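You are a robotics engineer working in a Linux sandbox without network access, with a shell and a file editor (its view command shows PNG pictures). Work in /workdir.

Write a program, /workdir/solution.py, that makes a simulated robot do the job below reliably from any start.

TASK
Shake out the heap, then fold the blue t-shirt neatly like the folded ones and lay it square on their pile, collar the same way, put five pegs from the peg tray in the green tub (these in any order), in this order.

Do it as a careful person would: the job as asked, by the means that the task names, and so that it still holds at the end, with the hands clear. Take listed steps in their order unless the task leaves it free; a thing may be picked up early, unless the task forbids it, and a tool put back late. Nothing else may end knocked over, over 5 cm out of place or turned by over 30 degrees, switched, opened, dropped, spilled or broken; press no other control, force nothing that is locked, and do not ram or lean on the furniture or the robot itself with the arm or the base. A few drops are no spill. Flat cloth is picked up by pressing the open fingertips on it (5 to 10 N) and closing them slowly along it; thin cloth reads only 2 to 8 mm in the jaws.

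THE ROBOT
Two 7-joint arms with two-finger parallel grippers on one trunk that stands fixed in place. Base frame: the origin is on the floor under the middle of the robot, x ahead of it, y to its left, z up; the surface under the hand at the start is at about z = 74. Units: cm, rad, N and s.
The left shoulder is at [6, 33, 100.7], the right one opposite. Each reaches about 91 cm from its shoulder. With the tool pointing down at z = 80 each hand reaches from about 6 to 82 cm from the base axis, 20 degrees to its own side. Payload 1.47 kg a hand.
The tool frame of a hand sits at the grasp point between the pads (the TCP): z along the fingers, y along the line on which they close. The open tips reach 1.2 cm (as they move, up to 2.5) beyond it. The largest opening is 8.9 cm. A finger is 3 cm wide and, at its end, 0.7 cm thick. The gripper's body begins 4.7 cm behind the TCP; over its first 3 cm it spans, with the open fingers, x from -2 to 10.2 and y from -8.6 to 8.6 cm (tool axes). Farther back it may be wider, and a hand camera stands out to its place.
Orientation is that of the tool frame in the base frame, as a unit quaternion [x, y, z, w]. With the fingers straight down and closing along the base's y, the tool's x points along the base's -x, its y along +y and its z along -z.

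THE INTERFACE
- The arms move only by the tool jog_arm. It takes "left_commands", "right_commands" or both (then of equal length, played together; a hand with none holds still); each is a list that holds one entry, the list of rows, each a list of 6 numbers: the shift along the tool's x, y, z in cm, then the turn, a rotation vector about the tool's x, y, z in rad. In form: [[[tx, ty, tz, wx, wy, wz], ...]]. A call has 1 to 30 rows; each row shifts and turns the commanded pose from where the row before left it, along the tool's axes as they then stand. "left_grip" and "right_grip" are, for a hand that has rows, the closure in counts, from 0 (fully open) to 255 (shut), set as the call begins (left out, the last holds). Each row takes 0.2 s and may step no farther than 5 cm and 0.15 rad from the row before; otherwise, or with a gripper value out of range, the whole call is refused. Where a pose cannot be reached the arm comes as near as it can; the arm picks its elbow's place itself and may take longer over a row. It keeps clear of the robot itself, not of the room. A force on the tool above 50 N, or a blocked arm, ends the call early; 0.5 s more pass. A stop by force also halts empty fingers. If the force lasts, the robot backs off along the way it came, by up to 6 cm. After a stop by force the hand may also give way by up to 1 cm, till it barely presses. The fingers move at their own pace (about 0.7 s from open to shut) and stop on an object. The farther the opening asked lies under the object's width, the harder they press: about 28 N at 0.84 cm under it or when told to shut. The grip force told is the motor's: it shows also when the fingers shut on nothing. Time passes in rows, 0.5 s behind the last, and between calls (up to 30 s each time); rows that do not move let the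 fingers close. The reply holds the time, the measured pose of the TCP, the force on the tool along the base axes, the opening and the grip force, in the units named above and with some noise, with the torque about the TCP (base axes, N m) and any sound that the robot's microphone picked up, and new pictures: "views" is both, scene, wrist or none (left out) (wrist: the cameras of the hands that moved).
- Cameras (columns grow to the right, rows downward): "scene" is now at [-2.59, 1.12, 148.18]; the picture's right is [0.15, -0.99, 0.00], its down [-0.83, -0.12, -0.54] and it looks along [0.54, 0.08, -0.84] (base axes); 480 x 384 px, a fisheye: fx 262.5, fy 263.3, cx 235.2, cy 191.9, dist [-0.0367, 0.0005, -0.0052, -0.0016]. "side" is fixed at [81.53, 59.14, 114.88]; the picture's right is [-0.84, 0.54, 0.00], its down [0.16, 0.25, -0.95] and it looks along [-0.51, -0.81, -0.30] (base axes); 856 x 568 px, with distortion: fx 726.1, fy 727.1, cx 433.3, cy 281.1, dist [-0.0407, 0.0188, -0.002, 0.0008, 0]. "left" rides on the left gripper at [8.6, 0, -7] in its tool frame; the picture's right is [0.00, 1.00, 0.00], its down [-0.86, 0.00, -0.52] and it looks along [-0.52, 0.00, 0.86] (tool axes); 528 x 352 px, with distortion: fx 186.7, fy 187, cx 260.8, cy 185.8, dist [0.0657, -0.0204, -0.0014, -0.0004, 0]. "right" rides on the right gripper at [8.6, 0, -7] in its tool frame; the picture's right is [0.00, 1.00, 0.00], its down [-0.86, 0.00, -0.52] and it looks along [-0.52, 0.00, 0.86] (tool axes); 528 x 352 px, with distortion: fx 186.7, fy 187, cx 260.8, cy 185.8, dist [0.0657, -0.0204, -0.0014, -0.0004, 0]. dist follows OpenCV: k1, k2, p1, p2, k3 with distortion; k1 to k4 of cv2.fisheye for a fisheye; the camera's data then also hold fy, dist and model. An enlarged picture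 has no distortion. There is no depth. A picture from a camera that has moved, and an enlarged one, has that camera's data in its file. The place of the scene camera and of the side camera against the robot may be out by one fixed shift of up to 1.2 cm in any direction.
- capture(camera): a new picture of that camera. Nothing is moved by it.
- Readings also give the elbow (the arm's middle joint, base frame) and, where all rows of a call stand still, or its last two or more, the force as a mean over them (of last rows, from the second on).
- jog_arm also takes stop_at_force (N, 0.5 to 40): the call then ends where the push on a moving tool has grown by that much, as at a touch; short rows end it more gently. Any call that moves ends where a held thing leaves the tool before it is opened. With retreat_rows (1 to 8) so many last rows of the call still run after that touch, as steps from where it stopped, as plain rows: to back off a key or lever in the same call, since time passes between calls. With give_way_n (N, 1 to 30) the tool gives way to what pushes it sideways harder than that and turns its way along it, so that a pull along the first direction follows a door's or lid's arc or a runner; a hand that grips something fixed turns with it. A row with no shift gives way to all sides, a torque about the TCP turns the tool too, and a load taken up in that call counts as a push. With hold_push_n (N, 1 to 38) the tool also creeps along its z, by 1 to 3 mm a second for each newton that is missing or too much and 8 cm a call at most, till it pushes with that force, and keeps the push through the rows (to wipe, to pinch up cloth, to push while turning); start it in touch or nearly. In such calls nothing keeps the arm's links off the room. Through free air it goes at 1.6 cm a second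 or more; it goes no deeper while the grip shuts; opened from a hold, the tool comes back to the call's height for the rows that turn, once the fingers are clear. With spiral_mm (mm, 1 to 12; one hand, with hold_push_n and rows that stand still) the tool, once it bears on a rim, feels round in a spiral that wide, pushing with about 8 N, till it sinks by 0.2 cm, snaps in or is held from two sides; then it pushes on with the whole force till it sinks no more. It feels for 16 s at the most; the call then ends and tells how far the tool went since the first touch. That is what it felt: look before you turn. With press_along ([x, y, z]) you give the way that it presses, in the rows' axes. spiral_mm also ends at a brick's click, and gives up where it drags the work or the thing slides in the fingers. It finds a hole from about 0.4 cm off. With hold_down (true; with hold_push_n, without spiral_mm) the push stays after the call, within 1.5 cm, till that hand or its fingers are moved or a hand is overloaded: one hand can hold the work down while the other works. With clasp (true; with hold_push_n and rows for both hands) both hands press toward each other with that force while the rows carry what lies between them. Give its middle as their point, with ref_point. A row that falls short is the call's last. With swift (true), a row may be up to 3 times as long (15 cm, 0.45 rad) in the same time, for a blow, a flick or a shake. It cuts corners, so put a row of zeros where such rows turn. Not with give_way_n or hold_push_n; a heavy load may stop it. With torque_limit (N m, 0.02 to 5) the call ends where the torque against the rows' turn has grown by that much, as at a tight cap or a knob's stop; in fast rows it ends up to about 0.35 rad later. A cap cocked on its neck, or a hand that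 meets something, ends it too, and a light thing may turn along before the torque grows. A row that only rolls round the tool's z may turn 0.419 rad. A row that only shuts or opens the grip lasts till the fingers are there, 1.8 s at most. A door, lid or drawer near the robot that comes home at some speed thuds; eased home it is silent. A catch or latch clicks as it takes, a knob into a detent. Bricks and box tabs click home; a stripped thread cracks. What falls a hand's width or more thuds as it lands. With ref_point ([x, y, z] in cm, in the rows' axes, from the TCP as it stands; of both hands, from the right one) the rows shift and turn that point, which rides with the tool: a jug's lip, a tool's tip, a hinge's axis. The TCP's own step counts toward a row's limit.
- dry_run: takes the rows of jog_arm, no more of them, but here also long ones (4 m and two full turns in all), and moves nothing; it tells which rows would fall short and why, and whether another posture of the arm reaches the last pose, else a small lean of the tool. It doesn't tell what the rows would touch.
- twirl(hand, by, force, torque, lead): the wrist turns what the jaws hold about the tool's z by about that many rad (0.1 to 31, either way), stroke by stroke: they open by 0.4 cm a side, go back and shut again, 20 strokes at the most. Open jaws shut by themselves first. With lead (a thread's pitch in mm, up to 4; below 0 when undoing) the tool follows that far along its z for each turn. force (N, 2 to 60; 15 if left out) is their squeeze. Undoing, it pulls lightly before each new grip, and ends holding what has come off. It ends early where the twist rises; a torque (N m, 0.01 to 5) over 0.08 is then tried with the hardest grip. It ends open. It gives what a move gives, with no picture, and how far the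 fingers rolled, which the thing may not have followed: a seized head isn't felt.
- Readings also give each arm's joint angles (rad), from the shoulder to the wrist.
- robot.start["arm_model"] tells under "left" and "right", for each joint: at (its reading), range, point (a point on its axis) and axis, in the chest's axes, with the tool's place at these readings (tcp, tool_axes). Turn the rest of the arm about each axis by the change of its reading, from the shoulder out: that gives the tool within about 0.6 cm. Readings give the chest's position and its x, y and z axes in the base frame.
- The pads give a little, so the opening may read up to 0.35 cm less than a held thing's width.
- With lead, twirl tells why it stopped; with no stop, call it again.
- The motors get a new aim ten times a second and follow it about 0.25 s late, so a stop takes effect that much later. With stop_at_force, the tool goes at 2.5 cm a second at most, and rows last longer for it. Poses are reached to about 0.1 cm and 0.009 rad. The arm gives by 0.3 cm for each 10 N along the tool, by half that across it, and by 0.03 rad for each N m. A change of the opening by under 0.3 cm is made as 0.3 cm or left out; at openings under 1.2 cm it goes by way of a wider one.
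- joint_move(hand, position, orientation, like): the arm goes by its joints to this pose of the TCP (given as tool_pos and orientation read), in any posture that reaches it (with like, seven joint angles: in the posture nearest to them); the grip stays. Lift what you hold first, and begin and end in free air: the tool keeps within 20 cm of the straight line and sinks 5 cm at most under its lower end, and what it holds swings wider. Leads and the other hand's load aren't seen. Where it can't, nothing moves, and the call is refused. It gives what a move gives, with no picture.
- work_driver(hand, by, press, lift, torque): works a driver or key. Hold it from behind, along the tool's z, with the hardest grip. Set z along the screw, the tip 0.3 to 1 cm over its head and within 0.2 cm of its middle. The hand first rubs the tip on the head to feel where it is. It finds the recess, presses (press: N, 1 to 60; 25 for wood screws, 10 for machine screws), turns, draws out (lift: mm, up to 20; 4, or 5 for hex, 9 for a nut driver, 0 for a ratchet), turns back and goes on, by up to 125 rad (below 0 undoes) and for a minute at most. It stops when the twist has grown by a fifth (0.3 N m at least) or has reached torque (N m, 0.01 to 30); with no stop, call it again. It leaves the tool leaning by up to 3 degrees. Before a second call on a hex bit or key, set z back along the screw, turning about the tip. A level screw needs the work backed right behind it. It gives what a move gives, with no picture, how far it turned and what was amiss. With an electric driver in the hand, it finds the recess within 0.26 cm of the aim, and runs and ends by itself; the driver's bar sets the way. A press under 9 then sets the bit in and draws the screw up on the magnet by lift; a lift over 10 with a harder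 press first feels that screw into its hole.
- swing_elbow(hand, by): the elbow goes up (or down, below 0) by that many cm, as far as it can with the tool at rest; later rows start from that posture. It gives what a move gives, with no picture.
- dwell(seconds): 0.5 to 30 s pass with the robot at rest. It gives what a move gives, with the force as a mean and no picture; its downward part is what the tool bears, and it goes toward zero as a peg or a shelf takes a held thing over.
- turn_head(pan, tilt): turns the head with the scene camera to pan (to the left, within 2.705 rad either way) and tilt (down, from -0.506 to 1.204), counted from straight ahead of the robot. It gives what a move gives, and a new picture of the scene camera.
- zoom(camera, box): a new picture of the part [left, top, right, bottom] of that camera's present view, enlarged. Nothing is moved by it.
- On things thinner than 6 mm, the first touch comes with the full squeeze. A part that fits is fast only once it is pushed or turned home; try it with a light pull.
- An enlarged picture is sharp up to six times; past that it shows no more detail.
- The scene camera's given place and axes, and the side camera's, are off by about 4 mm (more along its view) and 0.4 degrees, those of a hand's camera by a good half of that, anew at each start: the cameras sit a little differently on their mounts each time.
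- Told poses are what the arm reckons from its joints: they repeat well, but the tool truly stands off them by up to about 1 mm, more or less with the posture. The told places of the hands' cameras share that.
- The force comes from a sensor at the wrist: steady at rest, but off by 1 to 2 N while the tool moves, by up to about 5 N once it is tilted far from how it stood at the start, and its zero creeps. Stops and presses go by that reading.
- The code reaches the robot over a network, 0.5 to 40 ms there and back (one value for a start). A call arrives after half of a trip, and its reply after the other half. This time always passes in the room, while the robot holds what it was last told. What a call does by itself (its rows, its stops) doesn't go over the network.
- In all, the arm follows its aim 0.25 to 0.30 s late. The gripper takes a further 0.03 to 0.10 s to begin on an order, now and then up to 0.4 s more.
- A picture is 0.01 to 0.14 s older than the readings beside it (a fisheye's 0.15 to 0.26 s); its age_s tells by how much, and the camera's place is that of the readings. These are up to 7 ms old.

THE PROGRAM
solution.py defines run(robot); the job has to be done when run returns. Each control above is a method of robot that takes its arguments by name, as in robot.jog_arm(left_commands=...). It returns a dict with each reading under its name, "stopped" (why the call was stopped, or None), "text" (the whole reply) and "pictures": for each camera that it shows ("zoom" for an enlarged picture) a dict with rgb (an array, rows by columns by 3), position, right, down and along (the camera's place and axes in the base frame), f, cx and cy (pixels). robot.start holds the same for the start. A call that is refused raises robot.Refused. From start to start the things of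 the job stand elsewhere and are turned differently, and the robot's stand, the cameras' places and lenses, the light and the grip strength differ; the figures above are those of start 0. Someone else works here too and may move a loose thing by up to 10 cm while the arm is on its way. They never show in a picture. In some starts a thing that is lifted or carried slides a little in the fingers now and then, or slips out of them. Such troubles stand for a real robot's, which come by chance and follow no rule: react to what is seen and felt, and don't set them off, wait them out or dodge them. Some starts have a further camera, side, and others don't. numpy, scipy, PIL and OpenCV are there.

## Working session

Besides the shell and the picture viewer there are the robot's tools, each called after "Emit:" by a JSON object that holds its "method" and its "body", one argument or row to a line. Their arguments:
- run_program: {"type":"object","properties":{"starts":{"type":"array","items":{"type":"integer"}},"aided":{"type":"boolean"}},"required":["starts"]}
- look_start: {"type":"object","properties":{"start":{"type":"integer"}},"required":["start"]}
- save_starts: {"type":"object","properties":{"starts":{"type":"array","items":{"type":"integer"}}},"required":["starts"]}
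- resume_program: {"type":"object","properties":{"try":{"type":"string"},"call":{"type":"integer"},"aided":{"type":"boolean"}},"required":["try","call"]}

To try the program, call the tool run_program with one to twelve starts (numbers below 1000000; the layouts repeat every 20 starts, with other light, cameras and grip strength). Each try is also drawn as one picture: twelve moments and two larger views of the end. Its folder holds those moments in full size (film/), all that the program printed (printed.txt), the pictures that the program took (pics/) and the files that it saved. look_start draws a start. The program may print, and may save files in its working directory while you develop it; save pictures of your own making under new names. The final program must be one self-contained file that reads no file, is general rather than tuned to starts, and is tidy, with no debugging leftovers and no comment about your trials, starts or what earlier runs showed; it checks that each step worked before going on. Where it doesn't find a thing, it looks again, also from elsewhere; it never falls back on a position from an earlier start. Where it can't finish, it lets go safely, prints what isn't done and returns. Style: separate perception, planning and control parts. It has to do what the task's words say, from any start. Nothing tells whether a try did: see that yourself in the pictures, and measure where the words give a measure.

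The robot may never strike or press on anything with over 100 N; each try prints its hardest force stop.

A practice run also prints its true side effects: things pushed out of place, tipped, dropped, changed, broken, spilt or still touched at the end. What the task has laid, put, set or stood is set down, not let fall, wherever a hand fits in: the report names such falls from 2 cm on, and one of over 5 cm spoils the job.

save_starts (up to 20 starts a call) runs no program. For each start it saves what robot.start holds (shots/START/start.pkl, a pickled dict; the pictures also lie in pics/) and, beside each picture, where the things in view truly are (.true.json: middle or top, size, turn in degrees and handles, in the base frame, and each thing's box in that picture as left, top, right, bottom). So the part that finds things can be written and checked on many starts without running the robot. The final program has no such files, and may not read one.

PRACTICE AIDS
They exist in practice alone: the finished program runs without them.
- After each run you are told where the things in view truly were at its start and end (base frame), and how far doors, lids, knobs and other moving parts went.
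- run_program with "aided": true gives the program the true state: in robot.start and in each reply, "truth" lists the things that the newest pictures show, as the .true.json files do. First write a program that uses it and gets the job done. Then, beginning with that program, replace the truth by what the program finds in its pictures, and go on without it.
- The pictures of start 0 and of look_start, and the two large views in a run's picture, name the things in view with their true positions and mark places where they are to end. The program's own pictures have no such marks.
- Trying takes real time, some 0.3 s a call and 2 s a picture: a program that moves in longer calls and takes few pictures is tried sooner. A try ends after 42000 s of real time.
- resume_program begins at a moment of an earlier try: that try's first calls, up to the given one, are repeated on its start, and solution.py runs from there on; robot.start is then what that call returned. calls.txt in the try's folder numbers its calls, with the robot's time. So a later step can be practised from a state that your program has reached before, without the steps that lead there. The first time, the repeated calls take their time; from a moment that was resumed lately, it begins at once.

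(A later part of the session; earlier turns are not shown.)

```bash
cd /workdir; cat dev/src/c_see.py
```

```text
WHOLE_TABLE = (20, 105, -72, 88)
TRAY_RIM, TUB_RIM, PEG_LEVEL = TABLE + 1.2, TABLE + 6, TABLE + 1.8

LENGTH, HALF_WIDTH, SLEEVE_TIP = 68.0, 23.3, (17.0, 35.0)
HALF_PATTERN = [(2.2, 0), (1.6, 4), (0, 7.3), (1.8, 9.5), (6.3, 21), SLEEVE_TIP, (28, 28.7), (26.5, HALF_WIDTH),
                (LENGTH, HALF_WIDTH)]
PATTERN = resample(np.array([(u, -v) for u, v in HALF_PATTERN] + HALF_PATTERN[:0:-1]), 1.5)


class Room:
    """What stands on the table."""

    def __init__(self, edge, pile, top, tray, peg_tray, tub):
        self.edge, self.pile, self.top, self.tray, self.peg_tray, self.tub = edge, pile, top, tray, peg_tray, tub

    def clearance(self, points):
        """How far these points are from the trays, the tub and the table's edge."""
        gaps = [box.gap(points) for box in (self.tray, self.peg_tray, self.tub)]
        return np.min(gaps + [points[..., 0] - self.edge], 0)


def find_table_edge(picture, y):
    """The x at which the bright table top ends toward the robot."""
    plan = Plan(picture, TABLE, (10, 40, y - 20, y + 20))
    light = np.log(plan.rgb.mean(2) + 10)
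    rise = gaussian_filter1d(np.median(np.gradient(light, axis=0), axis=1), 1.5)
    peak = (rise >= np.roll(rise, 1)) & (rise >= np.roll(rise, -1)) & (rise > 0.35 * rise.max())
    return float(plan.x[peak, 0].max())


def find_pile(picture, top, box=WHOLE_TABLE):
    """The rectangle of the largest blue thing that fills one, with its outline."""
    plan = Plan(picture, top, box, 0.25)
    for patch in plan.patches(blue_mask(plan.rgb), 500):
        outline = plan.outline(patch)
        pile = Box.around(outline)
        if cv2.contourArea(outline.astype(np.float32)) > 0.78 * pile.size.prod():
            pile.outline = outline
            return pile
    return None


def find_tub(picture, box=WHOLE_TABLE):
    """The green tub's rim, with u across its narrow way."""
    plan = Plan(picture, TUB_RIM, box, 0.25)
    for patch in plan.patches(green_mask(plan.rgb), 60):
        tub = Box.around(plan.points(patch))
        if tub.size[0] > tub.size[1]:
            tub = Box(tub.origin, wrap(tub.yaw + np.pi / 2, np.pi), tub.size[::-1])
        if tub.size[1] < 26:
            return tub
    return None


def find_pegs(picture, box=WHOLE_TABLE, cell=0.2):
    """The orange pegs, with u along each."""
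    plan = Plan(picture, PEG_LEVEL, box, cell)
    mask = cv2.morphologyEx(orange_mask(plan.rgb).astype(np.uint8), cv2.MORPH_CLOSE, np.ones((3, 3), np.uint8))
    pegs = []
    for patch in plan.patches(mask, 3):
        points = plan.points(patch)
        along = np.linalg.svd(points - points.mean(0), full_matrices=False)[2][0]
        peg = Box.aligned(points, wrap(bearing(along), np.pi))
        if 4.5 < peg.size[0] < 11 and peg.size[1] < 5:
            pegs.append(peg)
    return pegs


def fit_tray(picture, guess, reach, turns, ends=True):
    """A cream tray near a guess, by the step in yellowness at its rim. Without ends only its sides are fitted."""
    plan = Plan(picture, TRAY_RIM, window(guess.origin, norm(guess.size) / 2 + reach + 1))
    yellow = tint(plan.rgb, 1, 2)
    yellow = np.where(blue_mask(plan.rgb) | orange_mask(plan.rgb) | green_mask(plan.rgb), np.nan, yellow)
    shifts, along = np.arange(-reach, reach, 0.1)[:, None], np.linspace(-0.35, 0.35, 40)[None]
    best = -np.inf, guess
    for yaw in guess.yaw + np.arange(-turns, turns + 0.001, 0.01):
        frame, total, limits = Frame(guess.origin, yaw), 0, np.outer(guess.size / 2, [-1, 1])
        for axis, end in np.ndindex(2, 2):
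            if axis == 0 and not ends:
                continue
            out = (guess.size[axis] / 2 + shifts) * (2 * end - 1)
            line = np.broadcast_arrays(out, along * guess.size[1 - axis])
            rows = plan.values(yellow, frame.at(*(line[::-1] if axis else line)))
            step = np.nan_to_num(np.clip(rows[:-6] - rows[6:], -0.06, 0.06)).mean(1)
            total += step.max()
            limits[axis, end] = out[np.argmax(gaussian_filter1d(step, 2)) + 3, 0]
        if total > best[0]:
            best = total, Box(frame.at(*limits.mean(1)), yaw, np.ptp(limits, axis=1))
    return best[1]


def find_linen_tray(picture, pile):
    return fit_tray(picture, Box(pile.origin, pile.yaw, pile.size + [2, 5.5]), 2.5, 0.05, ends=False)


def find_peg_tray(picture, pegs):
    row = Box.around(np.vstack([peg.corners() for peg in pegs]))
    return fit_tray(picture, Box(row.origin, row.yaw, row.size + [6, 3]), 2.5, 0.12)


def outline_shift(picture, seen, true):
    """How far a thing's outline is seen off its true place, by the edges that face away from the camera."""
    outward = normals(true, 3)
    away = np.sum(outward * (true - picture.place[:2]), axis=1) > 0.15 * distances(true, picture.place[:2])
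    true, outward, tree, shift = true[away], outward[away], cKDTree(seen), np.zeros(2)
    for tolerance in (4, 3, 2, 1, 0.7, 0.5):
        misfit = np.sum((seen[tree.query(true + shift)[1]] - true - shift) * outward, axis=1)
        near = np.abs(misfit) < tolerance
        shift += np.linalg.lstsq(outward[near], misfit[near], rcond=None)[0]
    return shift


def find_mount_error(picture, seen, true):
    """The least shift and turn of the head camera that bring places seen with it onto their true ones."""
    pixels = picture.project(seen)

    def misfit(error):
        off = Picture(picture.data, error).project(true) - pixels
        return np.r_[off.ravel() / 0.5, error[:3] / 0.8, error[3:] / 0.005]

    return least_squares(misfit, np.zeros(6), x_scale=[1] * 3 + [0.01] * 3).x


class Cloth:
    """The outline of the loose shirt, without the stretches where an arm or the pile hides it."""

    def __init__(self, picture, room, rods, z=TABLE + 0.6):
        plan = Plan(picture, z, (room.edge - 12, 105, -50, 80), 0.25)
        corners = room.pile.corners()
        pile = np.vstack([picture.cast(at_height(corners, level), z) for level in (TABLE, room.top)])
        parts = plan.patches(blue_mask(plan.rgb) & ~plan.cover(pile, 0.9), 20)
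        outlines = [plan.outline(part) for part in parts if plan.points(part)[:, 0].max() > room.edge + 3]
        if not outlines:
            raise Trouble("the shirt is not in sight")
        self.all, self.all_outward = np.vstack(outlines), np.vstack([normals(outline, 4) for outline in outlines])
        cut = plan.cover(pile, 1.6) | (cv2.erode(plan.rgb.max(2), np.ones((7, 7))) == 0)
        self.sure = ~picture.hidden(at_height(self.all, z), rods) & (plan.values(np.float32(cut), self.all) < 0.5)
        if self.sure.sum() < 20:
            raise Trouble("the shirt is hidden")
        self.points, self.outward = self.all[self.sure], self.all_outward[self.sure]
        self.middle = plan.points(parts[0]).mean(0)
        self.picture = picture

    def tip(self, direction, near=None, within=5.0):
        """The point that stands out farthest in a direction, or None."""
        points = self.points if near is None else self.points[distances(self.points, near) < within]
        return points[np.argmax(points @ direction)] if len(points) else None

    def pointing(self, tip):
        """The direction in which the cloth points at a tip."""
        return unit(tip - self.all[distances(self.all, tip) < 4].mean(0))

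    def reach(self, frame, axis, sign, at, band=1.0):
        """How far the cloth reaches along one axis of a frame, at a place on the other; nan where it isn't seen."""
        local = frame.local(self.points)
        found = sign * local[np.abs(local[:, 1 - axis] - at) < band, axis]
        return float(found.max()) if len(found) else np.nan


class Shirt(Frame):
    """Where a flat shirt would lie to explain most of an outline, as far as that lies before x = limit."""

    def __init__(self, cloth, limit=np.inf):
        pattern, pattern_out = PATTERN @ [1, 1j], normals(PATTERN, 1) @ [1, 1j]
        edge, edge_out, tree = cloth.all @ [1, 1j], cloth.all_outward @ [1, 1j], cKDTree(cloth.all)
        usable = cloth.sure & (edge.real < limit)
        seeds = np.flatnonzero(usable)[::max(1, usable.sum() // 24)]
        if not len(seeds):
            raise Trouble("no part of the shirt lies flat")
        spin = edge_out[seeds, None] / pattern_out
        spin, shift = spin.ravel(), (edge[seeds, None] - spin * pattern).ravel()
        for keep, tolerance in [(150, 2.5)] + [(60, 2.5)] * 4 + [(20, 1.8)] * 5 + [(8, 1.2)] * 6 + [(1, 1.2)]:
            placed = spin[:, None] * pattern + shift[:, None]
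            gap, nearest = tree.query(np.stack([placed.real, placed.imag], -1))
            counts = usable[nearest] & (placed.real < limit)
            met = counts & (gap < tolerance) & ((edge_out[nearest] / (spin[:, None] * pattern_out)).real > 0.85)
            bare = counts & (gap > tolerance + 0.5) & (((placed - edge[nearest]) / edge_out[nearest]).real > 0)
            score = met.sum(1) - 0.7 * bare.sum(1)
            best = np.argsort(-score)[:keep]
            weight, goal = (met[best] + 1e-6) / (met[best] + 1e-6).sum(1, keepdims=True), edge[nearest[best]]
            pattern_middle, goal_middle = (weight * pattern).sum(1), (weight * goal).sum(1)
            spin = (weight * (goal - goal_middle[:, None]) * np.conj(pattern - pattern_middle[:, None])).sum(1)
            spin /= np.abs(spin) + 1e-12
            shift = goal_middle - spin * pattern_middle
        super().__init__((shift[0].real, shift[0].imag), np.angle(spin[0]))
        self.cloth, self.met, self.score = cloth, met[best[0]], 1.5 * score[best[0]]

    def share(self, u, v):
        """The share of the pattern's edge between these bounds that is seen in its place."""
        return self.met[np.all((PATTERN >= [u[0], min(v)]) & (PATTERN <= [u[1], max(v)]), axis=1)].mean()

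    def shows_hem(self):
        sides = [self.share((LENGTH - 16, LENGTH - 1), (side * 22, side * 25)) for side in (1, -1)]
        return self.share((LENGTH - 1, LENGTH + 1), (-23, 23)) > 0.7 and min(sides) > 0.45

    def shows_shoulder(self, side):
        return self.share((0, 16), (side * 8, side * 34)) > 0.5 and self.share((0, 4), (-12, 12)) > 0.45


def find_collar(cloth, frame):
    """The point midway between the neck's corners, near a frame's origin."""
    local = frame.local(cloth.points)
    corners = []
    for side in (1, -1):
        near = local[(np.abs(side * local[:, 1] - 7.3) < 4) & (local[:, 0] < 16)]
        if not len(near):
            raise Trouble("the collar is not in sight")
        corners.append(near[np.argmin(near[:, 0])])
    u, v = np.mean(corners, 0)
    return frame.at(u, v if abs(corners[0][1] - corners[1][1] - 14.6) < 2.2 else 0)


def scoop_contrast(picture, collar):
    """How clearly the seam of a neck that is cut deep, as at a shirt's front, shows in this frame."""
    plan = Plan(picture, TABLE + 0.8, window(collar.at(6, 0), 17), 0.1)
    light = np.log(plan.rgb.mean(2).astype(np.float32) + 5)
    seams = np.clip(cv2.GaussianBlur(light, (0, 0), 4.5) - cv2.GaussianBlur(light, (0, 0), 1.2), -0.05, 0.05)
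    depth, middle, bend, v = np.meshgrid(np.arange(6.5, 12, 0.1), np.arange(-2, 2.1, 0.5), np.arange(0.05, 0.13, 0.01),
                                         np.linspace(-6, 6, 40), indexing="ij")
    return float(plan.values(seams, collar.at(depth - bend * v ** 2, middle + v)).mean(-1).max())
```

```bash
cd /workdir; cat dev/src/d_plan.py dev/src/e_ctl.py
```

```text
# ---------------------------------------------------------------- planning

TIP = 2.5          # how far the nearly shut fingertips reach beyond the TCP
STRETCH = 63.0     # the longest distance from shoulder to wrist that is used
REACH = 85.0       # how far from its shoulder a hand can pinch on the table
SHELF = (57, 124)  # the hand's axis stays in front of this x or under this z
HANG = TABLE + LENGTH + 1.5
DOWN = np.diag([1.0, -1.0, -1.0])
SHOULDER = {hand: vec(6, 33 * side, 100.7) for hand, side in SIDE.items()}
QUARTER = np.pi / 2


def aim(xy, z, yaw=0.0, lean=0.0, tilt=0.0):
    """A goal for a hand: its fingertips' place, the bearing of its camera, its least lean and its sideways tilt."""
    return vec(xy[0], xy[1], z, yaw, lean, tilt)


PARK = {"left": aim((42, 48), 102), "right": aim((42, -32), 102)}


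def lean_needed(hand, tip):
    """The least lean away from the shoulder with which the fingertips reach a point, clear of the shelves."""
    offset = tip - SHOULDER[hand]
    lean = np.linspace(0, 2.2, 221)
    out = norm(offset[:2]) - (24.7 + TIP) * np.sin(lean) - 7.6 * np.cos(lean)
    up = offset[2] + (24.7 + TIP) * np.cos(lean) - 7.6 * np.sin(lean)
    back = np.linspace(0, 30, 31)[:, None]
    x = tip[0] - back * np.sin(lean) * unit(offset[:2])[0]
    z = tip[2] + back * np.cos(lean)
    spare = np.minimum(STRETCH - np.hypot(out, up), np.maximum(SHELF[0] - x, SHELF[1] - z).min(0))
    return lean[np.argmax(spare >= 0) if spare.max() >= 0 else np.argmax(spare)]


def tool_pose(hand, goal):
    """The TCP's position and axes for an aim."""
    tip, (yaw, lean, tilt) = goal[:3], goal[3:]
    outward = unit((tip - SHOULDER[hand])[:2])
    upright = turn([0, 0, yaw]) @ turn([tilt, 0, 0]) @ DOWN
    needed = lean_needed(hand, tip)
    if needed > 0:
        lean = max(lean, needed - min(np.arcsin(upright[:2, 2] @ outward), 0))
    axes = turn(lean * vec(outward[1], -outward[0], 0)) @ upright
    return tip - TIP * axes[:, 2], axes


def solve_arm(hand, model, chest, goal):
    """Joint angles for an aim, near the posture with the elbow up and the wrist unwound."""
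    position, axes = tool_pose(hand, goal)
    towards = bearing(goal[:2] - SHOULDER[hand][:2])
    angles = vec(0, -0.2, 0, 1.8, 0, 1.5, SIDE[hand] * (goal[3] - towards))
    for _ in range(60):
        spin, shift, joints = np.eye(3), np.array(chest, float), []
        for point, axis, change in zip(np.array(model["point"]), np.array(model["axis"]), angles - model["at"]):
            joints.append((spin @ point + shift, spin @ axis))
            own = turn(unit(axis) * change)
            shift, spin = shift + spin @ (point - own @ point), spin @ own
        tcp = spin @ model["tcp"] + shift
        error = np.r_[(position - tcp) / 30, rotvec(axes @ (spin @ np.transpose(model["tool_axes"])).T)]
        jacobian = np.array([np.r_[np.cross(axis, tcp - point) / 30, axis] for point, axis in joints]).T
        step = jacobian.T @ np.linalg.solve(jacobian @ jacobian.T + 0.003 * np.eye(6), error)
        angles = np.clip(angles + step * min(1, 0.3 / (np.abs(step).max() + 1e-9)), *np.transpose(model["range"]))
    return angles


def closure(opening):
    return int(np.interp(opening, [0, 4.0, 4.75, 5.4, 8.87], [245, 140, 120, 100, 0])) if opening else 255


def abreast(frame, u, half, z, angle=0.0):
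    """Aims for both hands, to either side of a frame's axis and turned inward by an angle."""
    return {hand: aim(frame.at(u, side * half), z, frame.yaw - side * angle) for hand, side in SIDE.items()}


class Pinch:
    """Open fingertips set astride an edge of the cloth: level, with the outer one a little lower."""

    def __init__(self, hand, point, outward, yaw=None, opening=4.7, lean=0.0, z=TABLE + 0.2):
        self.hand, self.point, self.outward, self.opening = hand, point, outward, opening
        self.radius = norm(point - SHOULDER[hand][:2])
        towards = bearing(point - SHOULDER[hand][:2])
        wanted = towards if yaw is None else yaw
        twist = wanted + wrap(bearing(outward) - QUARTER - wanted, np.pi) - towards
        self.lean = max(lean, lean_needed(hand, vec(*point, z)))
        free = max(np.arcsin(0.08 / max(self.lean, 0.08)), 0.15)
        half_turns = np.round(twist / np.pi) if self.lean < 0.3 else 0
        twist = np.clip(half_turns * np.pi + np.clip(wrap(twist, np.pi), -free, free), -2.85, 2.85)
        self.aim = aim(point, z, towards + twist, lean)
        for _ in range(3):
            closing = tool_pose(hand, self.aim)[1][:, 1]
            self.aim[5] += np.arcsin(closing[2]) + 0.07 * np.clip(2 * closing[:2] @ outward, -1, 1)

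    def possible(self, room):
        fingers = Box(self.point, self.aim[3], (3, self.opening + 1.4))
        return self.radius <= REACH and room.clearance(resample(fingers.corners(), 1)).min() > 0.3


def pinch_near(hand, cloth, room, spot, outward, inset, within=5.0, **options):
    """A pinch at a spot of the cloth's edge or else at the nearest one where the fingers have room, or None."""
    if spot is None:
        return None
    gaps = distances(cloth.points, spot)
    order = np.argsort(gaps)[:np.sum(gaps < within)]
    for point, normal in [(spot, outward)] + list(zip(cloth.points[order], cloth.outward[order])):
        pinch = Pinch(hand, point - inset * normal, normal, **options)
        if pinch.possible(room):
            return pinch
    return None


def pinch_tip(hands, cloth, room, away_from):
    """A pinch at the point of the cloth that lies farthest from a place, with the nearest hand that can."""
    for tip in cloth.points[np.argsort(-distances(cloth.points, away_from))[::4]]:
        outward = cloth.pointing(tip)
        for hand in sorted(hands, key=lambda hand: norm(tip - SHOULDER[hand][:2])):
            pinch = Pinch(hand, tip - 1.8 * outward, outward, opening=5.4)
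            if pinch.possible(room):
                return pinch
    raise Trouble("no part of the shirt can be reached")


def pinch_hem(shirt, room):
    """Pinches at both corners of the hem, or None."""
    flipped = abs(shirt.yaw) > 1
    pinches = []
    for hand, side in SIDE.items():
        own = -side if flipped else side
        outward = unit(shirt.u + own * shirt.v)
        corner = shirt.cloth.tip(outward, shirt.at(LENGTH, own * HALF_WIDTH))
        yaw = wrap(shirt.yaw + np.pi) - side * 1.5 * QUARTER if flipped else shirt.yaw - side * 0.5 * QUARTER
        pinches.append(pinch_near(hand, shirt.cloth, room, corner, outward, 1.3, 3.5, yaw=yaw))
    return pinches if all(pinches) else None


def pinch_free_sleeve(shirt, room, tips):
    """With a shoulder in sight, the hand that is nearer the hem takes that shoulder's sleeve. None without one."""
    keeper = min(tips, key=lambda hand: shirt.local(tips[hand])[0])
    side = -np.sign(shirt.local(tips[keeper])[1])
    if shirt.score < 35 or not shirt.shows_shoulder(side):
        return None
    outward = unit(side * shirt.v - 0.25 * shirt.u)
    tip = shirt.cloth.tip(outward, shirt.at(SLEEVE_TIP[0], side * SLEEVE_TIP[1]), 12)
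    return pinch_near(OTHER[keeper], shirt.cloth, room, tip, outward, 1.8, 10, opening=5.4)


def pinch_shoulder(hand, side, frame, cloth, room, widest, **options):
    """A pinch as far out on the top edge of a sleeve as the fingers have room."""
    u, v = frame.local(cloth.points).T
    fit = (u < 22) & (side * v > 15) & (side * v < widest) & (cloth.outward @ frame.u < 0.1)
    for i in np.argsort(np.where(fit, 0.25 * u - side * v, np.inf))[:fit.sum()]:
        pinch = Pinch(hand, cloth.points[i] - 0.7 * cloth.outward[i], cloth.outward[i], **options)
        if pinch.radius < REACH - 3 and pinch.possible(room):
            return pinch
    raise Trouble("a sleeve can't be reached")


def pinch_side(hand, side, frame, cloth, room, places, **options):
    """A pinch on a side edge, at the first of these u at which the fingers have room."""
    for u in places:
        v = side * (cloth.reach(frame, 1, side, u) - 0.9)
        if side * v > 8:
            pinch = Pinch(hand, frame.at(u, v), side * frame.v, **options)
            if pinch.possible(room):
                return pinch
    raise Trouble("an edge of the shirt can't be reached")


def plan_middle(room):
    """A frame at the table's edge, midway between the linen tray and the things to the right."""
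    right = max(box.corners()[:, 1].max() for box in (room.peg_tray, room.tub))
    return Frame((room.edge, np.clip((room.tray.corners()[:, 1].min() + right) / 2, -5, 20)), 0)


def plan_lane(room):
    """Where to lay the shirt out: its collar near, its hem within reach, and least on the things around."""
    body = resample(Box((43, 0), 0, (50, 2 * HALF_WIDTH)).corners(), 2)
    best = np.inf, None
    for y in np.arange(-8, 28, 0.5):
        for yaw in np.arange(-0.21, 0.1, 0.03):
            lane = Frame((room.edge + 1.5, y), yaw)
            ends = abreast(lane, LENGTH - 3.3, 22, TABLE)
            overhang = max(max(norm(ends[hand][:2] - SHOULDER[hand][:2]) for hand in SIDE) - REACH - 1, 0)
            lane = Frame(lane.at(-overhang, 0), yaw)
            cost = 0.6 * overhang ** 2 + 60 * yaw ** 2 + 0.1 * y
            for box, weight in ((room.tray, 0.3), (room.peg_tray, 0.4), (room.tub, 0.4)):
                cost += weight * max(1 - box.gap(lane.at(*PATTERN.T)).min(), 0) ** 2
                cost += 4 * max(4 - box.gap(lane.at(*body.T)).min(), 0) ** 2
            best = min(best, (cost, lane), key=lambda pair: pair[0])
    return best[1]


class Flap:
    """A part of the shirt that both hands turn over a crease. The crease's frame has u toward the flap."""

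    def __init__(self, crease, pinches, span, short, slack=0.0):
        self.crease, self.span, self.slack = crease, span, slack
        self.pinches = {pinch.hand: pinch for pinch in pinches}
        self.places = {pinch.hand: crease.local(pinch.point) for pinch in pinches}
        self.further = dict.fromkeys(SIDE, -short)

    def aims(self, swing, height):
        """The hands at a swing from 1 (where they pinched) to -1 (over), and at a share of the flap's width up."""
        aims = {}
        for hand, (u, v) in self.places.items():
            start = self.pinches[hand].aim
            gathered = 1.8 * abs(self.pinches[hand].outward @ self.crease.u)
            radius, inward = u - gathered, np.sign(self.places[OTHER[hand]][1] - v)
            point = self.crease.at(radius * swing + min(swing, 0) * self.further[hand], v + inward * self.slack)
            twist = wrap(start[3] - self.crease.yaw - QUARTER, np.pi)
            if abs(twist) > 1.1:
                twist = SIDE[hand] * (twist * SIDE[hand] % np.pi)
            yaw = start[3] - twist + (twist if swing > 0 else np.clip(twist, -0.95, 0.95)) * swing
            aims[hand] = aim(point, TABLE + 0.9 + height * radius + 1.3 * (swing < 0), yaw, start[4])
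        return aims

    def overshoot(self, cloth):
        """How far the cloth still reaches beyond the crease on each hand's side."""
        along = np.arange(*self.span, 2.0)
        beyond = np.array([cloth.reach(self.crease, 0, 1, v) for v in along])
        seen = beyond > -8
        log('   beyond', beyond)  #DEV
        if seen.sum() < 3:
            raise Trouble("the crease is not in sight")
        ends = {hand: np.clip(place[1], *self.span) for hand, place in self.places.items()}
        return {hand: np.average(beyond[seen], weights=np.exp(-(2.4 * (along[seen] - end) / np.ptp(along)) ** 2))
                for hand, end in ends.items()}


# ----------------------------------------------------------------- control

class Arms:
    """Moves the hands by aims for their fingertips, and takes pictures."""

    def __init__(self, robot):
        self.robot, self.state = robot, robot.start
        self.aims = {hand: aim(self.tip(hand), self.tip(hand)[2]) for hand in SIDE}
        self.holding = set()
        self.view, self.mount_error = None, np.zeros(6)
        self.calls = 0; self.reply = robot.start  #DEV

    def call(self, name, **arguments):
        reply = getattr(self.robot, name)(**arguments)
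        self.calls += 1; self.reply = reply  #DEV
        if reply.get('stopped') and 'stop_at_force' not in arguments: log('   STOPPED', name, reply['stopped'])  #DEV
        if "left_tool_pos" in reply:
            self.state = reply
        return reply

    def note(self, tag):  #DEV
        r = self.state  #DEV
        log(f"[{self.calls} {r['clock']}s {time.time() - _T0:.0f}] {tag} L", self.tip('left'), r['left_opening'], vec(*r['left_force']), 'R', self.tip('right'), r['right_opening'], vec(*r['right_force']), 'j1j3', vec(*r['left_joint angles'])[[0, 2]], vec(*r['right_joint angles'])[[0, 2]])  #DEV
        t = self.truth()  #DEV
        if t: log('      hem', t['own_corners'][:2], 'slv', t['own_corners'][2:], 'neck', t['neck'], 'open', t['lies_open'], 'top', t['top_z'])  #DEV
    def truth(self, name='blue t-shirt'):  #DEV
        return next((t for t in self.reply.get('truth', []) if t['name'] == name), None)  #DEV
    def pose(self, hand):
        return vec(*self.state[hand + "_tool_pos"]), Rotation.from_quat(self.state[hand + "_orientation"]).as_matrix()

    def tip(self, hand):
        position, axes = self.pose(hand)
        return position + TIP * axes[:, 2]

    def span(self):
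        return norm(self.tip("left") - self.tip("right"))

    def opening(self, hand):
        return self.state[hand + "_opening"]

    def tension(self):
        """How hard the hands pull on each other, both together."""
        across = unit(self.tip("left") - self.tip("right"))
        return float((vec(*self.state["right_force"]) - vec(*self.state["left_force"])) @ across)

    def links(self):
        """Both arms as thick rods: their ends and their radius."""
        rods = []
        for hand in SIDE:
            position, axes = self.pose(hand)
            elbow, flange = vec(*self.state[hand + "_elbow"]), position - 24.7 * axes[:, 2]
            wrist = flange - 7.6 * unit(np.cross(axes[:, 2], np.cross(flange - elbow, axes[:, 2])))
            rods += [(SHOULDER[hand], elbow, 8), (elbow, wrist, 8), (flange, position - 8 * axes[:, 2], 6),
                     (position - 8 * axes[:, 2], position + TIP * axes[:, 2], 3.5),
                     (position - 7 * axes[:, 2], position + axes @ vec(9, 0, -7), 3.5)]
        return rods

    def shifted(self, hand, xy=(0, 0), z=0.0):
        return self.aims[hand] + vec(*xy, z, 0, 0, 0)

    def lift(self, hands):
        """Raises these hands above all that stands on the table."""
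        low = {hand: self.shifted(hand, z=TABLE + 14 - self.aims[hand][2]) for hand in hands
               if self.tip(hand)[2] < TABLE + 12}
        if low:
            self.move(low)

    def take_posture(self, goals):
        """Brings empty hands to their aims by the joints, which also sets the elbows up again."""
        self.lift(goals)
        waiting = sorted(goals, key=lambda hand: SIDE[hand] * (self.aims[hand][1] - goals[hand][1]))
        for hand in waiting * 2:
            if hand in waiting and self._joint_move(hand, goals[hand]):
                waiting.remove(hand)
        if waiting:
            self.move({hand: goals[hand] for hand in waiting})

    def _joint_move(self, hand, goal):
        position, axes = tool_pose(hand, goal)
        like = solve_arm(hand, self.robot.start["arm_model"][hand], self.state["chest position"], goal)
        try:
            reply = self.call("joint_move", hand=hand, position=position.tolist(), like=like.tolist(),
                              orientation=Rotation.from_matrix(axes).as_quat().tolist())
        except self.robot.Refused as e:  #DEV
            log('   REFUSED', hand, goal, e); return False  #DEV
        except self.robot.Refused:
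            return False
        if norm(self.tip(hand) - goal[:3]) > 2:
            self.aims[hand][:3] = self.tip(hand)
            raise Trouble("an arm was stopped on its way: " + str(reply["stopped"]))
        if np.abs(like - reply[hand + '_joint angles']).max() > 1: log('   POSTURE', hand, goal, like, reply[hand + '_joint angles'])  #DEV
        self.aims[hand] = goal.copy()
        return True

    def park(self, hands=SIDE):
        """Puts empty hands aside, out of the head's view of the table."""
        self.take_posture({hand: PARK[hand] for hand in hands if norm(self.tip(hand) - PARK[hand][:3]) > 1})

    def _path(self, waypoints, hands, step, twist):
        """Row by row: the leg of the way, and for each moving hand its position, its axes and its aim."""
        now = {hand: np.r_[self.tip(hand), self.aims[hand][3:]] for hand in hands}
        slack = {hand: rotvec(self.pose(hand)[1] @ tool_pose(hand, now[hand])[1].T) for hand in hands}
        rows = [{hand: self.pose(hand) + (now[hand],) for hand in hands}]
        for leg, waypoint in enumerate(waypoints):
            goal = {hand: waypoint.get(hand, now[hand]) for hand in hands}
            count = max(1, int(np.ceil(max(norm((goal[hand] - now[hand])[:3]) for hand in hands) / step)),
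                        int(max(abs(goal[hand][3] - now[hand][3]) for hand in hands) / 0.8))
            for share in np.arange(1, count + 1) / count:
                start, end = rows[-1], {}
                for hand in hands:
                    target = now[hand] + (goal[hand] - now[hand]) * share
                    axes = turn(slack[hand] * (1 - share)) @ tool_pose(hand, target)[1]
                    end[hand] = target[:3] - TIP * axes[:, 2], rotvec(start[hand][1].T @ axes), target
                parts = max(max(norm(end[hand][1]), norm(end[hand][0] - start[hand][0]) / 35) for hand in hands)
                for part in np.linspace(0, 1, 1 + max(1, int(np.ceil(parts / twist))))[1:]:
                    rows.append({hand: (start[hand][0] + (end[hand][0] - start[hand][0]) * part,
                                        start[hand][1] @ turn(end[hand][1] * part), end[hand][2]) for hand in hands})
                    rows[-1]["leg"] = leg
            now, slack = goal, {hand: np.zeros(3) for hand in hands}
        return rows[1:]

    def move(self, *waypoints, step=4.5, jaws=None, **options):
        """Goes through the waypoints, each a dict of aims by hand. False where a touch that was asked for ends it."""
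        hands = [hand for hand in SIDE if any(hand in waypoint for waypoint in waypoints)]
        for hand, opening in (jaws or {}).items():
            options[hand + "_grip"] = closure(opening)
        for _ in range(4):
            row = self._play(self._path(waypoints, hands, step, 0.4 if options.get("swift") else 0.135), hands, options)
            if row is None:
                return True
            if self.state["stopped"]:
                if "stop_at_force" in options:
                    return False
                raise Trouble("a hand was stopped on its way: " + self.state["stopped"])
            waypoints = waypoints[row["leg"]:]
            self.call("jog_arm", **{hand + "_commands": [[[0, 0, -0.7, 0, 0, 0]] * 2] for hand in hands})
        raise Trouble("a place was out of reach")

    def _play(self, rows, hands, options):
        """Sends the rows. If they end early, gives the one at which that happened."""
        for first in range(0, len(rows), 30):
            batch, arguments = rows[first:first + 30], dict(options)
            for hand in hands:
                poses = [self.pose(hand)] + [row[hand][:2] for row in batch]
                steps = [np.r_[axes.T @ (there - here), rotvec(axes.T @ next_axes)]
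                         for (here, axes), (there, next_axes) in zip(poses, poses[1:])]
                if first and len(steps) < 30 and not options.get("swift"):
                    steps = [steps[0] / 2] * 2 + steps[1:]
                most = vec(14.9, 0.44) if options.get("swift") else vec(4.99, 0.149)
                steps = [step / max(1, norm(step[:3]) / most[0], norm(step[3:]) / most[1]) for step in steps]
                arguments[hand + "_commands"] = [[step.tolist() for step in steps]]
            stopped = self.call("jog_arm", **arguments)["stopped"]
            off = [max(norm(self.pose(hand)[0] - row[hand][0]) for hand in hands) for row in batch]
            ended = bool(stopped) or off[-1] > 1.5
            row = batch[np.argmin(off)] if ended else batch[-1]
            self.aims.update({hand: row[hand][2] for hand in hands})
            if ended:
                if not stopped: log('   SHORT', [(hand, batch[-1][hand][2], self.tip(hand), self.state[hand + '_joint angles']) for hand in hands], [l for l in self.state['text'].split('\n') if 'row' in l])  #DEV
                return row
        return None

    def nudge(self, shifts, rest=2, **options):
        """Shifts hands without turning them, by the rows given in base axes, and lets them come to rest."""
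        for hand, rows in shifts.items():
            options[hand + "_commands"] = [[[*(self.pose(hand)[1].T @ row), 0, 0, 0] for row in rows] + [[0] * 6] * rest]
        stopped = self.call("jog_arm", **options)["stopped"]
        for hand in shifts:
            self.aims[hand] = np.r_[self.tip(hand), self.aims[hand][3:]]
        if stopped:
            raise Trouble("a hand was stopped on its way: " + stopped)

    def still(self, hands, rows=1, jaws=None, **options):
        """Rows without motion, to work the jaws or to press."""
        for hand in hands:
            options[hand + "_commands"] = [[[0] * 6] * rows]
            if jaws is not None:
                options[hand + "_grip"] = closure(jaws)
        self.call("jog_arm", **options)

    def pinch(self, pinches, push=7):
        """Presses the fingertips on the cloth and shuts them along it; a hand that gets nothing tries further in."""
        log('   pinch', [(p.hand, p.aim[:2], np.degrees(p.aim[3]), p.lean, p.aim[5]) for p in pinches])  #DEV
        self.take_posture({pinch.hand: pinch.aim + vec(0, 0, 15, 0, 0, 0) for pinch in pinches})
        for attempt in range(3):
            near = {pinch.hand: pinch.aim + vec(*-0.8 * attempt * pinch.outward, 0.4 + 1.6 * np.sin(pinch.lean), 0, 0, 0)
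                    for pinch in pinches}
            self.move({hand: goal + vec(0, 0, 4, 0, 0, 0) for hand, goal in near.items()}, near,
                      jaws={pinch.hand: pinch.opening for pinch in pinches})
            down = unit(-sum(self.pose(hand)[1][2] for hand in near)).tolist()
            self.still(near, 4, hold_push_n=push, press_along=down)
            self.still(near, 6, jaws=0, hold_push_n=push, press_along=down)
            self.note('shut')  #DEV
            self.holding |= {hand for hand in near if self.opening(hand) > 0.1}
            pinches = [pinch for pinch in pinches if pinch.hand not in self.holding]
            if not pinches:
                return
            log('   MISS', [p.hand for p in pinches])  #DEV
            self.still([pinch.hand for pinch in pinches], jaws=2)
        raise Trouble("the fingers did not get hold of the cloth")

    def release(self, hands, away=None, opening=2.4):
        """Opens the jaws and slides them off the cloth."""
        hands = list(hands)
        self.still(hands, jaws=opening)
        self.holding -= set(hands)
        if away is not None:
            self.move({hand: self.shifted(hand, away[hand], 0.5) for hand in hands}, step=1.5)

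    def tighten(self, enough, stride, shares=None, widest=80):
        """Moves the hands apart until the cloth between them pulls that much harder."""
        shares = shares or dict.fromkeys(SIDE, 0.5)
        across = unit(self.tip("left") - self.tip("right"))
        self.still(SIDE, 3)
        slack, pull = self.tension(), 0.0
        while pull < enough and self.span() < widest:
            step = np.interp(pull, [0.2 * enough, 0.7 * enough], [stride, 1.2])
            self.nudge({hand: [side * across * step * shares[hand]] for hand, side in SIDE.items()})
            pull = self.tension() - slack
            log('   span', self.span(), 'pull', pull, 'slack', slack)  #DEV

    def shake(self, stroke, times):
        """Swings the holding hands to and fro, fast."""
        rows = [stroke, -stroke] * times
        self.nudge({hand: rows for hand in self.holding}, 3, swift=True)

    def look(self):
        self.view = Picture(self.call("turn_head", pan=0.15, tilt=0.8)["pictures"]["scene"])

    def capture(self, hand):
        return Picture(self.call("capture", camera=hand)["pictures"][hand])

    def zoom(self, points):
        """An enlarged picture from the head that holds these points of the table."""
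        pixels, size = self.view.project(at_height(np.array(points, float), TABLE)), self.view.rgb.shape[1::-1]
        box = np.r_[np.clip(pixels.min(0), 0, size), np.clip(pixels.max(0), 0, size)]
        reply = self.call("zoom", camera="scene", box=[int(side) for side in box])
        return Picture(reply["pictures"]["zoom"], self.mount_error)
```

```bash
cd /workdir; sed -n 1,300p dev/src/f_job.py
```

```text
# --------------------------------------------------------------------- job

PEGS = 5
FRONT_CONTRAST = 0.02
ROOM_TO_SPARE = vec(1.6, 0.9)  # the loose shirt is folded this much longer and wider than the pressed ones


class Job:
    """The steps of the task."""

    def __init__(self, robot):
        self.arms = Arms(robot)
        self.room = self.middle = self.tray_home = None
        self.tray_moved = False

    # looking

    def search(self, hand, find, name):
        """Looks for a thing with the head, then with a hand's camera from several places."""
        side = SIDE[hand]
        thing = find(self.arms.zoom(Box((48, side * 42), 0, (52, 70)).corners()))
        for spot in ((48, side * 36), (66, side * 33), (48, 5), (68, side * 5)):
            if not thing:
                self.arms.take_posture({hand: aim(spot, 106)})
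                thing = find(self.arms.capture(hand))
        if not thing:
            raise Trouble(name + " can't be found")
        return thing

    def home_in(self, hand, find, name, guess, z, ahead=0.0, tolerance=2.5):
        """Brings a hand over a thing and finds it with that hand's camera, until it is where it was expected."""
        for _ in range(6):
            goal = {hand: aim(guess.at(ahead, 0), z, guess.yaw)}
            if hand in self.arms.holding or norm(self.arms.tip(hand)[:2] - guess.origin) < 12:
                self.arms.lift(goal)
                self.arms.move(goal)
            else:
                self.arms.take_posture(goal)
            picture = self.arms.capture(hand)
            thing = find(picture, window(guess.origin, norm(guess.size) / 2 + 11))
            if thing and norm(thing.origin - guess.origin) < tolerance and abs(wrap(thing.yaw - guess.yaw, np.pi)) < 0.3:
                return thing, picture
            guess = thing or self.search(hand, lambda picture: find(picture, WHOLE_TABLE), name)
        raise Trouble(name + " can't be made out")

    def see_pile(self, guess, top):
        pile, picture = self.home_in("left", lambda picture, box: find_pile(picture, top - 0.3, box), "the pile",
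                                     guess, top + 27, ahead=6)
        return pile, find_linen_tray(picture, pile)

    def see(self, z=TABLE + 0.6, wide=False):
        """The loose shirt as it lies now."""
        half = 62 if wide else 39
        picture = self.arms.zoom([self.middle.at(-6, half), self.middle.at(-6, -half), self.middle.at(72, 0)])
        return Cloth(picture, self.room, self.arms.links(), z)

    def survey(self):
        """Finds the things on the table with the hands' cameras and sets the head's camera right by them."""
        arms = self.arms
        arms.park()
        arms.look()
        pile = self.search("left", lambda picture: find_pile(picture, TABLE + 3), "the pile")
        arms.take_posture({"left": aim(pile.origin, TABLE + 22)})
        arms.move({"left": aim(pile.origin, TABLE + 13)}, jaws={"left": 0})
        arms.move({"left": aim(pile.origin, TABLE + 1)}, stop_at_force=3)
        top = arms.tip("left")[2]
        arms.move({"left": aim(pile.origin, TABLE + 16)})
        arms.still(["left"], jaws=8)
        pile, tray = self.see_pile(pile, top)
        seen = find_pile(arms.zoom(Box(pile.origin, 0, (52, 48)).corners()), top - 0.3, window(pile.origin, 28))
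        shift = outline_shift(arms.view, seen.outline, pile.outline) if seen else np.zeros(2)
        anchors = [(vec(*pile.at(8, 4) + shift, top), vec(*pile.at(8, 4), top))] if seen else []

        row = Box.around(np.vstack([peg.corners() for peg in self.search("right", find_pegs, "the pegs")]))
        arms.take_posture({"right": aim(row.origin + [1, 3], TABLE + 22)})
        picture = arms.capture("right")
        pegs = find_pegs(picture, window(row.origin, 24), 0.1) or self.search("right", find_pegs, "the pegs")
        peg_tray = find_peg_tray(picture, pegs)
        tub = self.search("right", find_tub, "the tub")
        tub = self.home_in("right", find_tub, "the tub", tub, TABLE + 20, tolerance=4)[0]
        arms.park(["right"])
        for seen in find_pegs(arms.zoom(Box(peg_tray.origin, 0, (30, 34)).corners()), window(peg_tray.origin, 18), 0.1), :
            if len(seen) == len(pegs):
                anchors.append([vec(*np.mean([peg.origin for peg in some], 0), PEG_LEVEL) for some in (seen, pegs)])
        if anchors:
            arms.mount_error = find_mount_error(arms.view, *np.array(anchors).transpose(1, 0, 2))
        arms.park()
        edge = find_table_edge(arms.zoom(Box((25, 8), 0, (30, 44)).corners()), 8)
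        self.room, self.tray_home = Room(edge, pile, top, tray, peg_tray, tub), tray
        self.middle = plan_middle(self.room)
        log('survey edge', edge, 'top', top, 'pile', pile, 'tray', tray, 'pegs', peg_tray, 'tub', tub, 'middle', self.middle, 'lane', plan_lane(self.room))  #DEV
        log('   anchors', [a - b for a, b in anchors], arms.mount_error[:3], np.degrees(arms.mount_error[3:]))  #DEV

    # shaking out

    def trail(self, hand):
        """Shakes the shirt from one hand and draws it out on the table; the other hand takes what hung lowest."""
        arms, side = self.arms, SIDE[hand]
        at = lambda u, v, z: {hand: aim(self.middle.at(u, side * v), z)}
        arms.move({hand: arms.shifted(hand, z=10)}, at(22, 4, TABLE + 50), at(19, 4, TABLE + 78))
        arms.shake(vec(0, 0, 11), 3)
        arms.note('hang')  #DEV
        arms.move(at(10, 2, TABLE + 78), at(10, 2, TABLE + 62), at(49, 9, TABLE + 15), at(52, 10, TABLE + 5), step=4)
        arms.note('trailed')  #DEV
        arms.pinch([pinch_tip([OTHER[hand]], self.see(), self.room, arms.tip(hand)[:2])])

    def shake_open(self, offset, half=None):
        """Holds the shirt up taut, shakes it and lays it down away from the robot. Gives what shows of it."""
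        arms, frame = self.arms, Frame(self.middle.origin + offset, 0)
        known = half is not None
        half = half if known else max(arms.span() / 2 - 2, 12)
        arms.move({hand: arms.shifted(hand, z=6) for hand in SIDE}, abreast(frame, 22, half, TABLE + 40),
                  abreast(frame, 19, half, HANG))
        if not known:
            arms.tighten(2.4, 4)
            half = arms.span() / 2 - 0.9
            arms.move(abreast(frame, 19, half, HANG))
        arms.shake(vec(9, 0, 6), 2)
        arms.note('two-hand hang')  #DEV
        arms.call('capture', camera='scene')  #DEV
        arms.move(abreast(frame, 8, half, HANG), abreast(frame, 8, half, HANG - 10), abreast(frame, 34, half, TABLE + 33),
                  abreast(frame, 51, min(half, 24), TABLE + 13), abreast(frame, 54, min(half, 21), TABLE + 5), step=4)
        arms.note('laid')  #DEV
        shirt = Shirt(self.see(), frame.origin[0] + 44)
        log('   fit', shirt, shirt.score, 'hem', shirt.shows_hem(), 'shoulders', shirt.shows_shoulder(1), shirt.shows_shoulder(-1))  #DEV
        return shirt, half

    def get_hem(self):
        """Regrasps the shirt until the hands hold the corners of its hem."""
        arms = self.arms
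        cloth = self.see(wide=True)
        shirt = Shirt(cloth)
        pinches = shirt.shows_hem() and pinch_hem(shirt, self.room)
        if pinches:
            return arms.pinch(pinches)
        first = pinch_tip(SIDE, cloth, self.room, cloth.middle + [3, 0])
        arms.pinch([first])
        self.trail(first.hand)
        arms.release([first.hand])
        arms.park([first.hand])
        offset, half = np.zeros(2), None
        for _ in range(7):
            if len(arms.holding) == 1:
                self.trail(*arms.holding)
            shirt, half = self.shake_open(offset, half)
            if shirt.shows_hem():
                pinches = pinch_hem(shirt, self.room)
                if pinches:
                    arms.release(SIDE)
                    return arms.pinch(pinches)
                if not offset.any():
                    offset = np.clip(self.middle.at(13, 0) - shirt.at(LENGTH, 0), [-4, -8], [4, 8])
                    continue
            offset, half = np.zeros(2), None
            tips = {hand: arms.tip(hand)[:2] for hand in SIDE}
            sleeve = pinch_free_sleeve(shirt, self.room, tips)
            pinch = sleeve or pinch_tip(SIDE, shirt.cloth, self.room, self.middle.at(120, 0))
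            log('   next', 'sleeve' if sleeve else 'lowest', pinch.hand)  #DEV
            arms.release([pinch.hand] if sleeve else SIDE)
            arms.park(set(SIDE) - arms.holding - {pinch.hand})
            arms.pinch([pinch])
        raise Trouble("the shirt's hem did not come out")

    def hang_by_hem(self, lane):
        """Lifts the shirt by its hem, pulls that straight and shakes it. Gives half the distance between the hands."""
        arms = self.arms
        now = wrap(bearing(arms.tip("left") - arms.tip("right")) - QUARTER)
        half, centre = min(arms.span() / 2 - 1, 20.5), (arms.tip("left") + arms.tip("right"))[:2] / 2
        arms.move({hand: arms.shifted(hand, z=7) for hand in SIDE},
                  abreast(Frame((centre + lane.at(22, 0)) / 2, (now + lane.yaw) / 2), 0, half, TABLE + 26, QUARTER),
                  abreast(lane, 22, half, TABLE + 45, QUARTER), abreast(lane, 20, half, HANG, QUARTER))
        arms.tighten(2.2, 1.6, widest=50)
        half = arms.span() / 2 - 0.4
        arms.move(abreast(lane, 20, half, HANG, QUARTER))
        arms.shake(vec(9, 0, 7), 2)
        arms.note('hem hang')  #DEV
        arms.call('capture', camera='scene')  #DEV
        return half

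    def lay_out(self, lane, half):
        """Lays the shirt, held by its hem, flat along the lane. Tells whether its front is up."""
        arms = self.arms
        arms.move(abreast(lane, -1, half, HANG, QUARTER), abreast(lane, 0, half, HANG - 6, QUARTER),
                  abreast(lane, 55, half, TABLE + 10, 1.05), abreast(lane, 61, half, TABLE + 3.5, 0.75),
                  abreast(lane, LENGTH - 3.3, half, TABLE + 2.6, 0.75), step=3.5)
        arms.note('hem lay')  #DEV
        cloth = self.see()
        shirt = Shirt(cloth, lane.at(56, 0)[0])
        log('   fit', shirt, shirt.score, 'neck', shirt.share((0, 4), (-12, 12)), 'shoulders', shirt.shows_shoulder(1), shirt.shows_shoulder(-1))  #DEV
        if shirt.score < 55 or abs(shirt.yaw - lane.yaw) > 0.3 or norm(shirt.origin - lane.origin) > 10:
            return None
        collar = Frame(find_collar(cloth, shirt), shirt.yaw)
        contrast = scoop_contrast(arms.zoom(Box(collar.at(6, 0), 0, (26, 30)).corners()), collar)
        t = arms.truth(); front = t and t['own_corners'][0][1] < t['own_corners'][1][1]; log('   FACING', round(contrast, 4), 'truth front', front)  #DEV
        if t: return front  #DEV
        return contrast > FRONT_CONTRAST

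    def change_hands(self, half):
        """Turns the hanging shirt round: lays its hem down sideways and takes each corner with the other hand."""
        arms = self.arms
        right = max(box.corners()[:, 1].max() for box in (self.room.peg_tray, self.room.tub))
        end = Frame((self.room.edge + 5.5 + half, max(right + 8, -7)), -QUARTER)
        arms.move(abreast(Frame(end.at(-20, -3), -0.3), 0, half, TABLE + 52, QUARTER),
                  abreast(Frame(end.at(-26, -1), -0.9), 0, half, TABLE + 37, QUARTER),
                  abreast(end, -28, half, TABLE + 25, QUARTER), abreast(end, -8, half, TABLE + 8, 1.0),
                  abreast(end, -3, half, TABLE + 3, 0.8), abreast(end, 0, half, TABLE + 2.4, 0.8), step=3.5)
        arms.note('sideways')  #DEV
        arms.release(SIDE, dict.fromkeys(SIDE, 2 * end.u))
        arms.park()
        shirt = Shirt(self.see())
        log('   fit', shirt, shirt.score, 'hem', shirt.shows_hem())  #DEV
        if not shirt.shows_hem() or abs(shirt.yaw - end.yaw) > 0.5:
            Frame.__init__(shirt, end.at(2 - LENGTH, 0), end.yaw)
        pinches = pinch_hem(shirt, self.room)
        if not pinches:
            raise Trouble("the hem's corners can't be reached")
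        arms.pinch(pinches)

    def stretch(self, shirt):
        """Pulls the shoulders and sleeves out flat."""
        arms, cloth = self.arms, shirt.cloth
        arms.pinch([pinch_shoulder(hand, side, shirt, cloth, self.room, 40, yaw=shirt.yaw, opening=3.8)
                    for hand, side in SIDE.items()])
        missing = {hand: 1 + max(0, 32 - np.max(side * shirt.local(cloth.points)[:, 1])) for hand, side in SIDE.items()}
        arms.move({hand: arms.shifted(hand, -side * 0.7 * shirt.v, 5) for hand, side in SIDE.items()}, step=2)
        arms.tighten(1.7, 1.8, {hand: missing[hand] / sum(missing.values()) for hand in SIDE}, widest=70)
        arms.note('taut')  #DEV
        arms.move({hand: arms.shifted(hand, -side * 0.4 * shirt.v, -2.2 * (self.room.pile.gap(arms.tip(hand)[:2]) > 4))
                   for hand, side in SIDE.items()})
        arms.release(SIDE, {hand: side * 0.8 * shirt.v for hand, side in SIDE.items()})
        arms.park()

    def spread(self):
        """Shakes the heap out and leaves the shirt flat on its front, with its collar toward the robot."""
        arms, lane = self.arms, plan_lane(self.room)
        self.get_hem()
        failures = 0
        for _ in range(5):
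            half = self.hang_by_hem(lane)
            front_up = self.lay_out(lane, half)
            if front_up is None:
                failures += 1
                if failures > 1:
                    break
            elif front_up:
                arms.move({hand: arms.shifted(hand, z=5) for hand in SIDE}, abreast(lane, 44, half, TABLE + 30, QUARTER),
                          abreast(lane, 24, half, HANG - 6, QUARTER))
                self.change_hands(half)
            else:
                arms.release(SIDE, {hand: side * shirt_side for hand, side in SIDE.items() for shirt_side in [lane.v]})
                arms.park()
                self.stretch(Shirt(self.see()))
                shirt = Shirt(self.see())
                arms.note('stretched'); log('   fit', shirt, shirt.score, 'sleeves', [np.max(s * shirt.local(shirt.cloth.points)[:, 1]) for s in (1, -1)])  #DEV
                if shirt.score > 110 and abs(shirt.yaw) < 0.5:
                    return shirt
                break
        raise Trouble("the shirt did not come to lie flat")

    # folding

    def turn_over(self, flap):
        """Carries a raised flap over, draws it on until the crease is in its place, and lets it go."""
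        arms = self.arms
        arms.move(flap.aims(0, 0.85), flap.aims(-0.55, 0.5), flap.aims(-1, 0.12), step=2.4)
        for _ in range(4):
            beyond = flap.overshoot(self.see(TABLE + 1))
            log('   overshoot', beyond, 'further', flap.further, 'tension', arms.tension())  #DEV
            if max(beyond.values()) < 0.45 and min(beyond.values()) > -1:
                break
            again = min(beyond.values()) < -1
            for hand, error in beyond.items():
                flap.further[hand] += np.clip(1.7 * error, -8, 8) - 2 * again if again else np.clip(1.7 * error, -0.5, 8)
            arms.move(*[flap.aims(-0.3, 0.6), flap.aims(0.15, 0.85), flap.aims(-0.55, 0.5)] * again,
                      flap.aims(-1, 0.12), step=2)
        arms.move(flap.aims(-1, 0), step=1.5)
        arms.release(SIDE, dict.fromkeys(SIDE, -2.2 * flap.crease.u), 2.2)
        arms.park()

    def fold_across(self, shirt, length):
        """Folds the hem up to the shoulders. Gives the shirt's frame."""
        arms, cloth = self.arms, shirt.cloth
        pinches = [pinch_side(hand, side, shirt, cloth, self.room, np.arange(LENGTH - 2.5, LENGTH - 14, -0.5),
                              yaw=shirt.yaw, opening=4.4) for hand, side in SIDE.items()]
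        arms.pinch(pinches)
        flap = Flap(Frame(shirt.at(length, 0), shirt.yaw), pinches, (-19, 19), 9, slack=1.8)
        frame, rise = shirt, 0.0
        overhang = self.room.edge + 1 - shirt.origin[0]
        arms.move(flap.aims(0.97, 0.1), step=2)
        while overhang > 0.5 and rise < 0.85:
            rise = min(max(rise + 0.15, (10 * overhang + 8) ** (2 / 3) / 27), 0.85)
            arms.move(flap.aims(0.97, rise), step=2.5)
            frame = Frame(find_collar(self.see(), shirt), shirt.yaw)
            overhang = self.room.edge + 1 - frame.origin[0]
            arms.note('drawn in'); log('   rise', rise, 'collar', frame)  #DEV
        flap.crease = Frame(frame.at(length, 0), frame.yaw)
        arms.move(flap.aims(0.55, max(0.55, rise)), step=2.5)
        for _ in range(3):
            arms.still(SIDE, 2)
            log('   slack', flap.slack, 'tension', arms.tension())  #DEV
```

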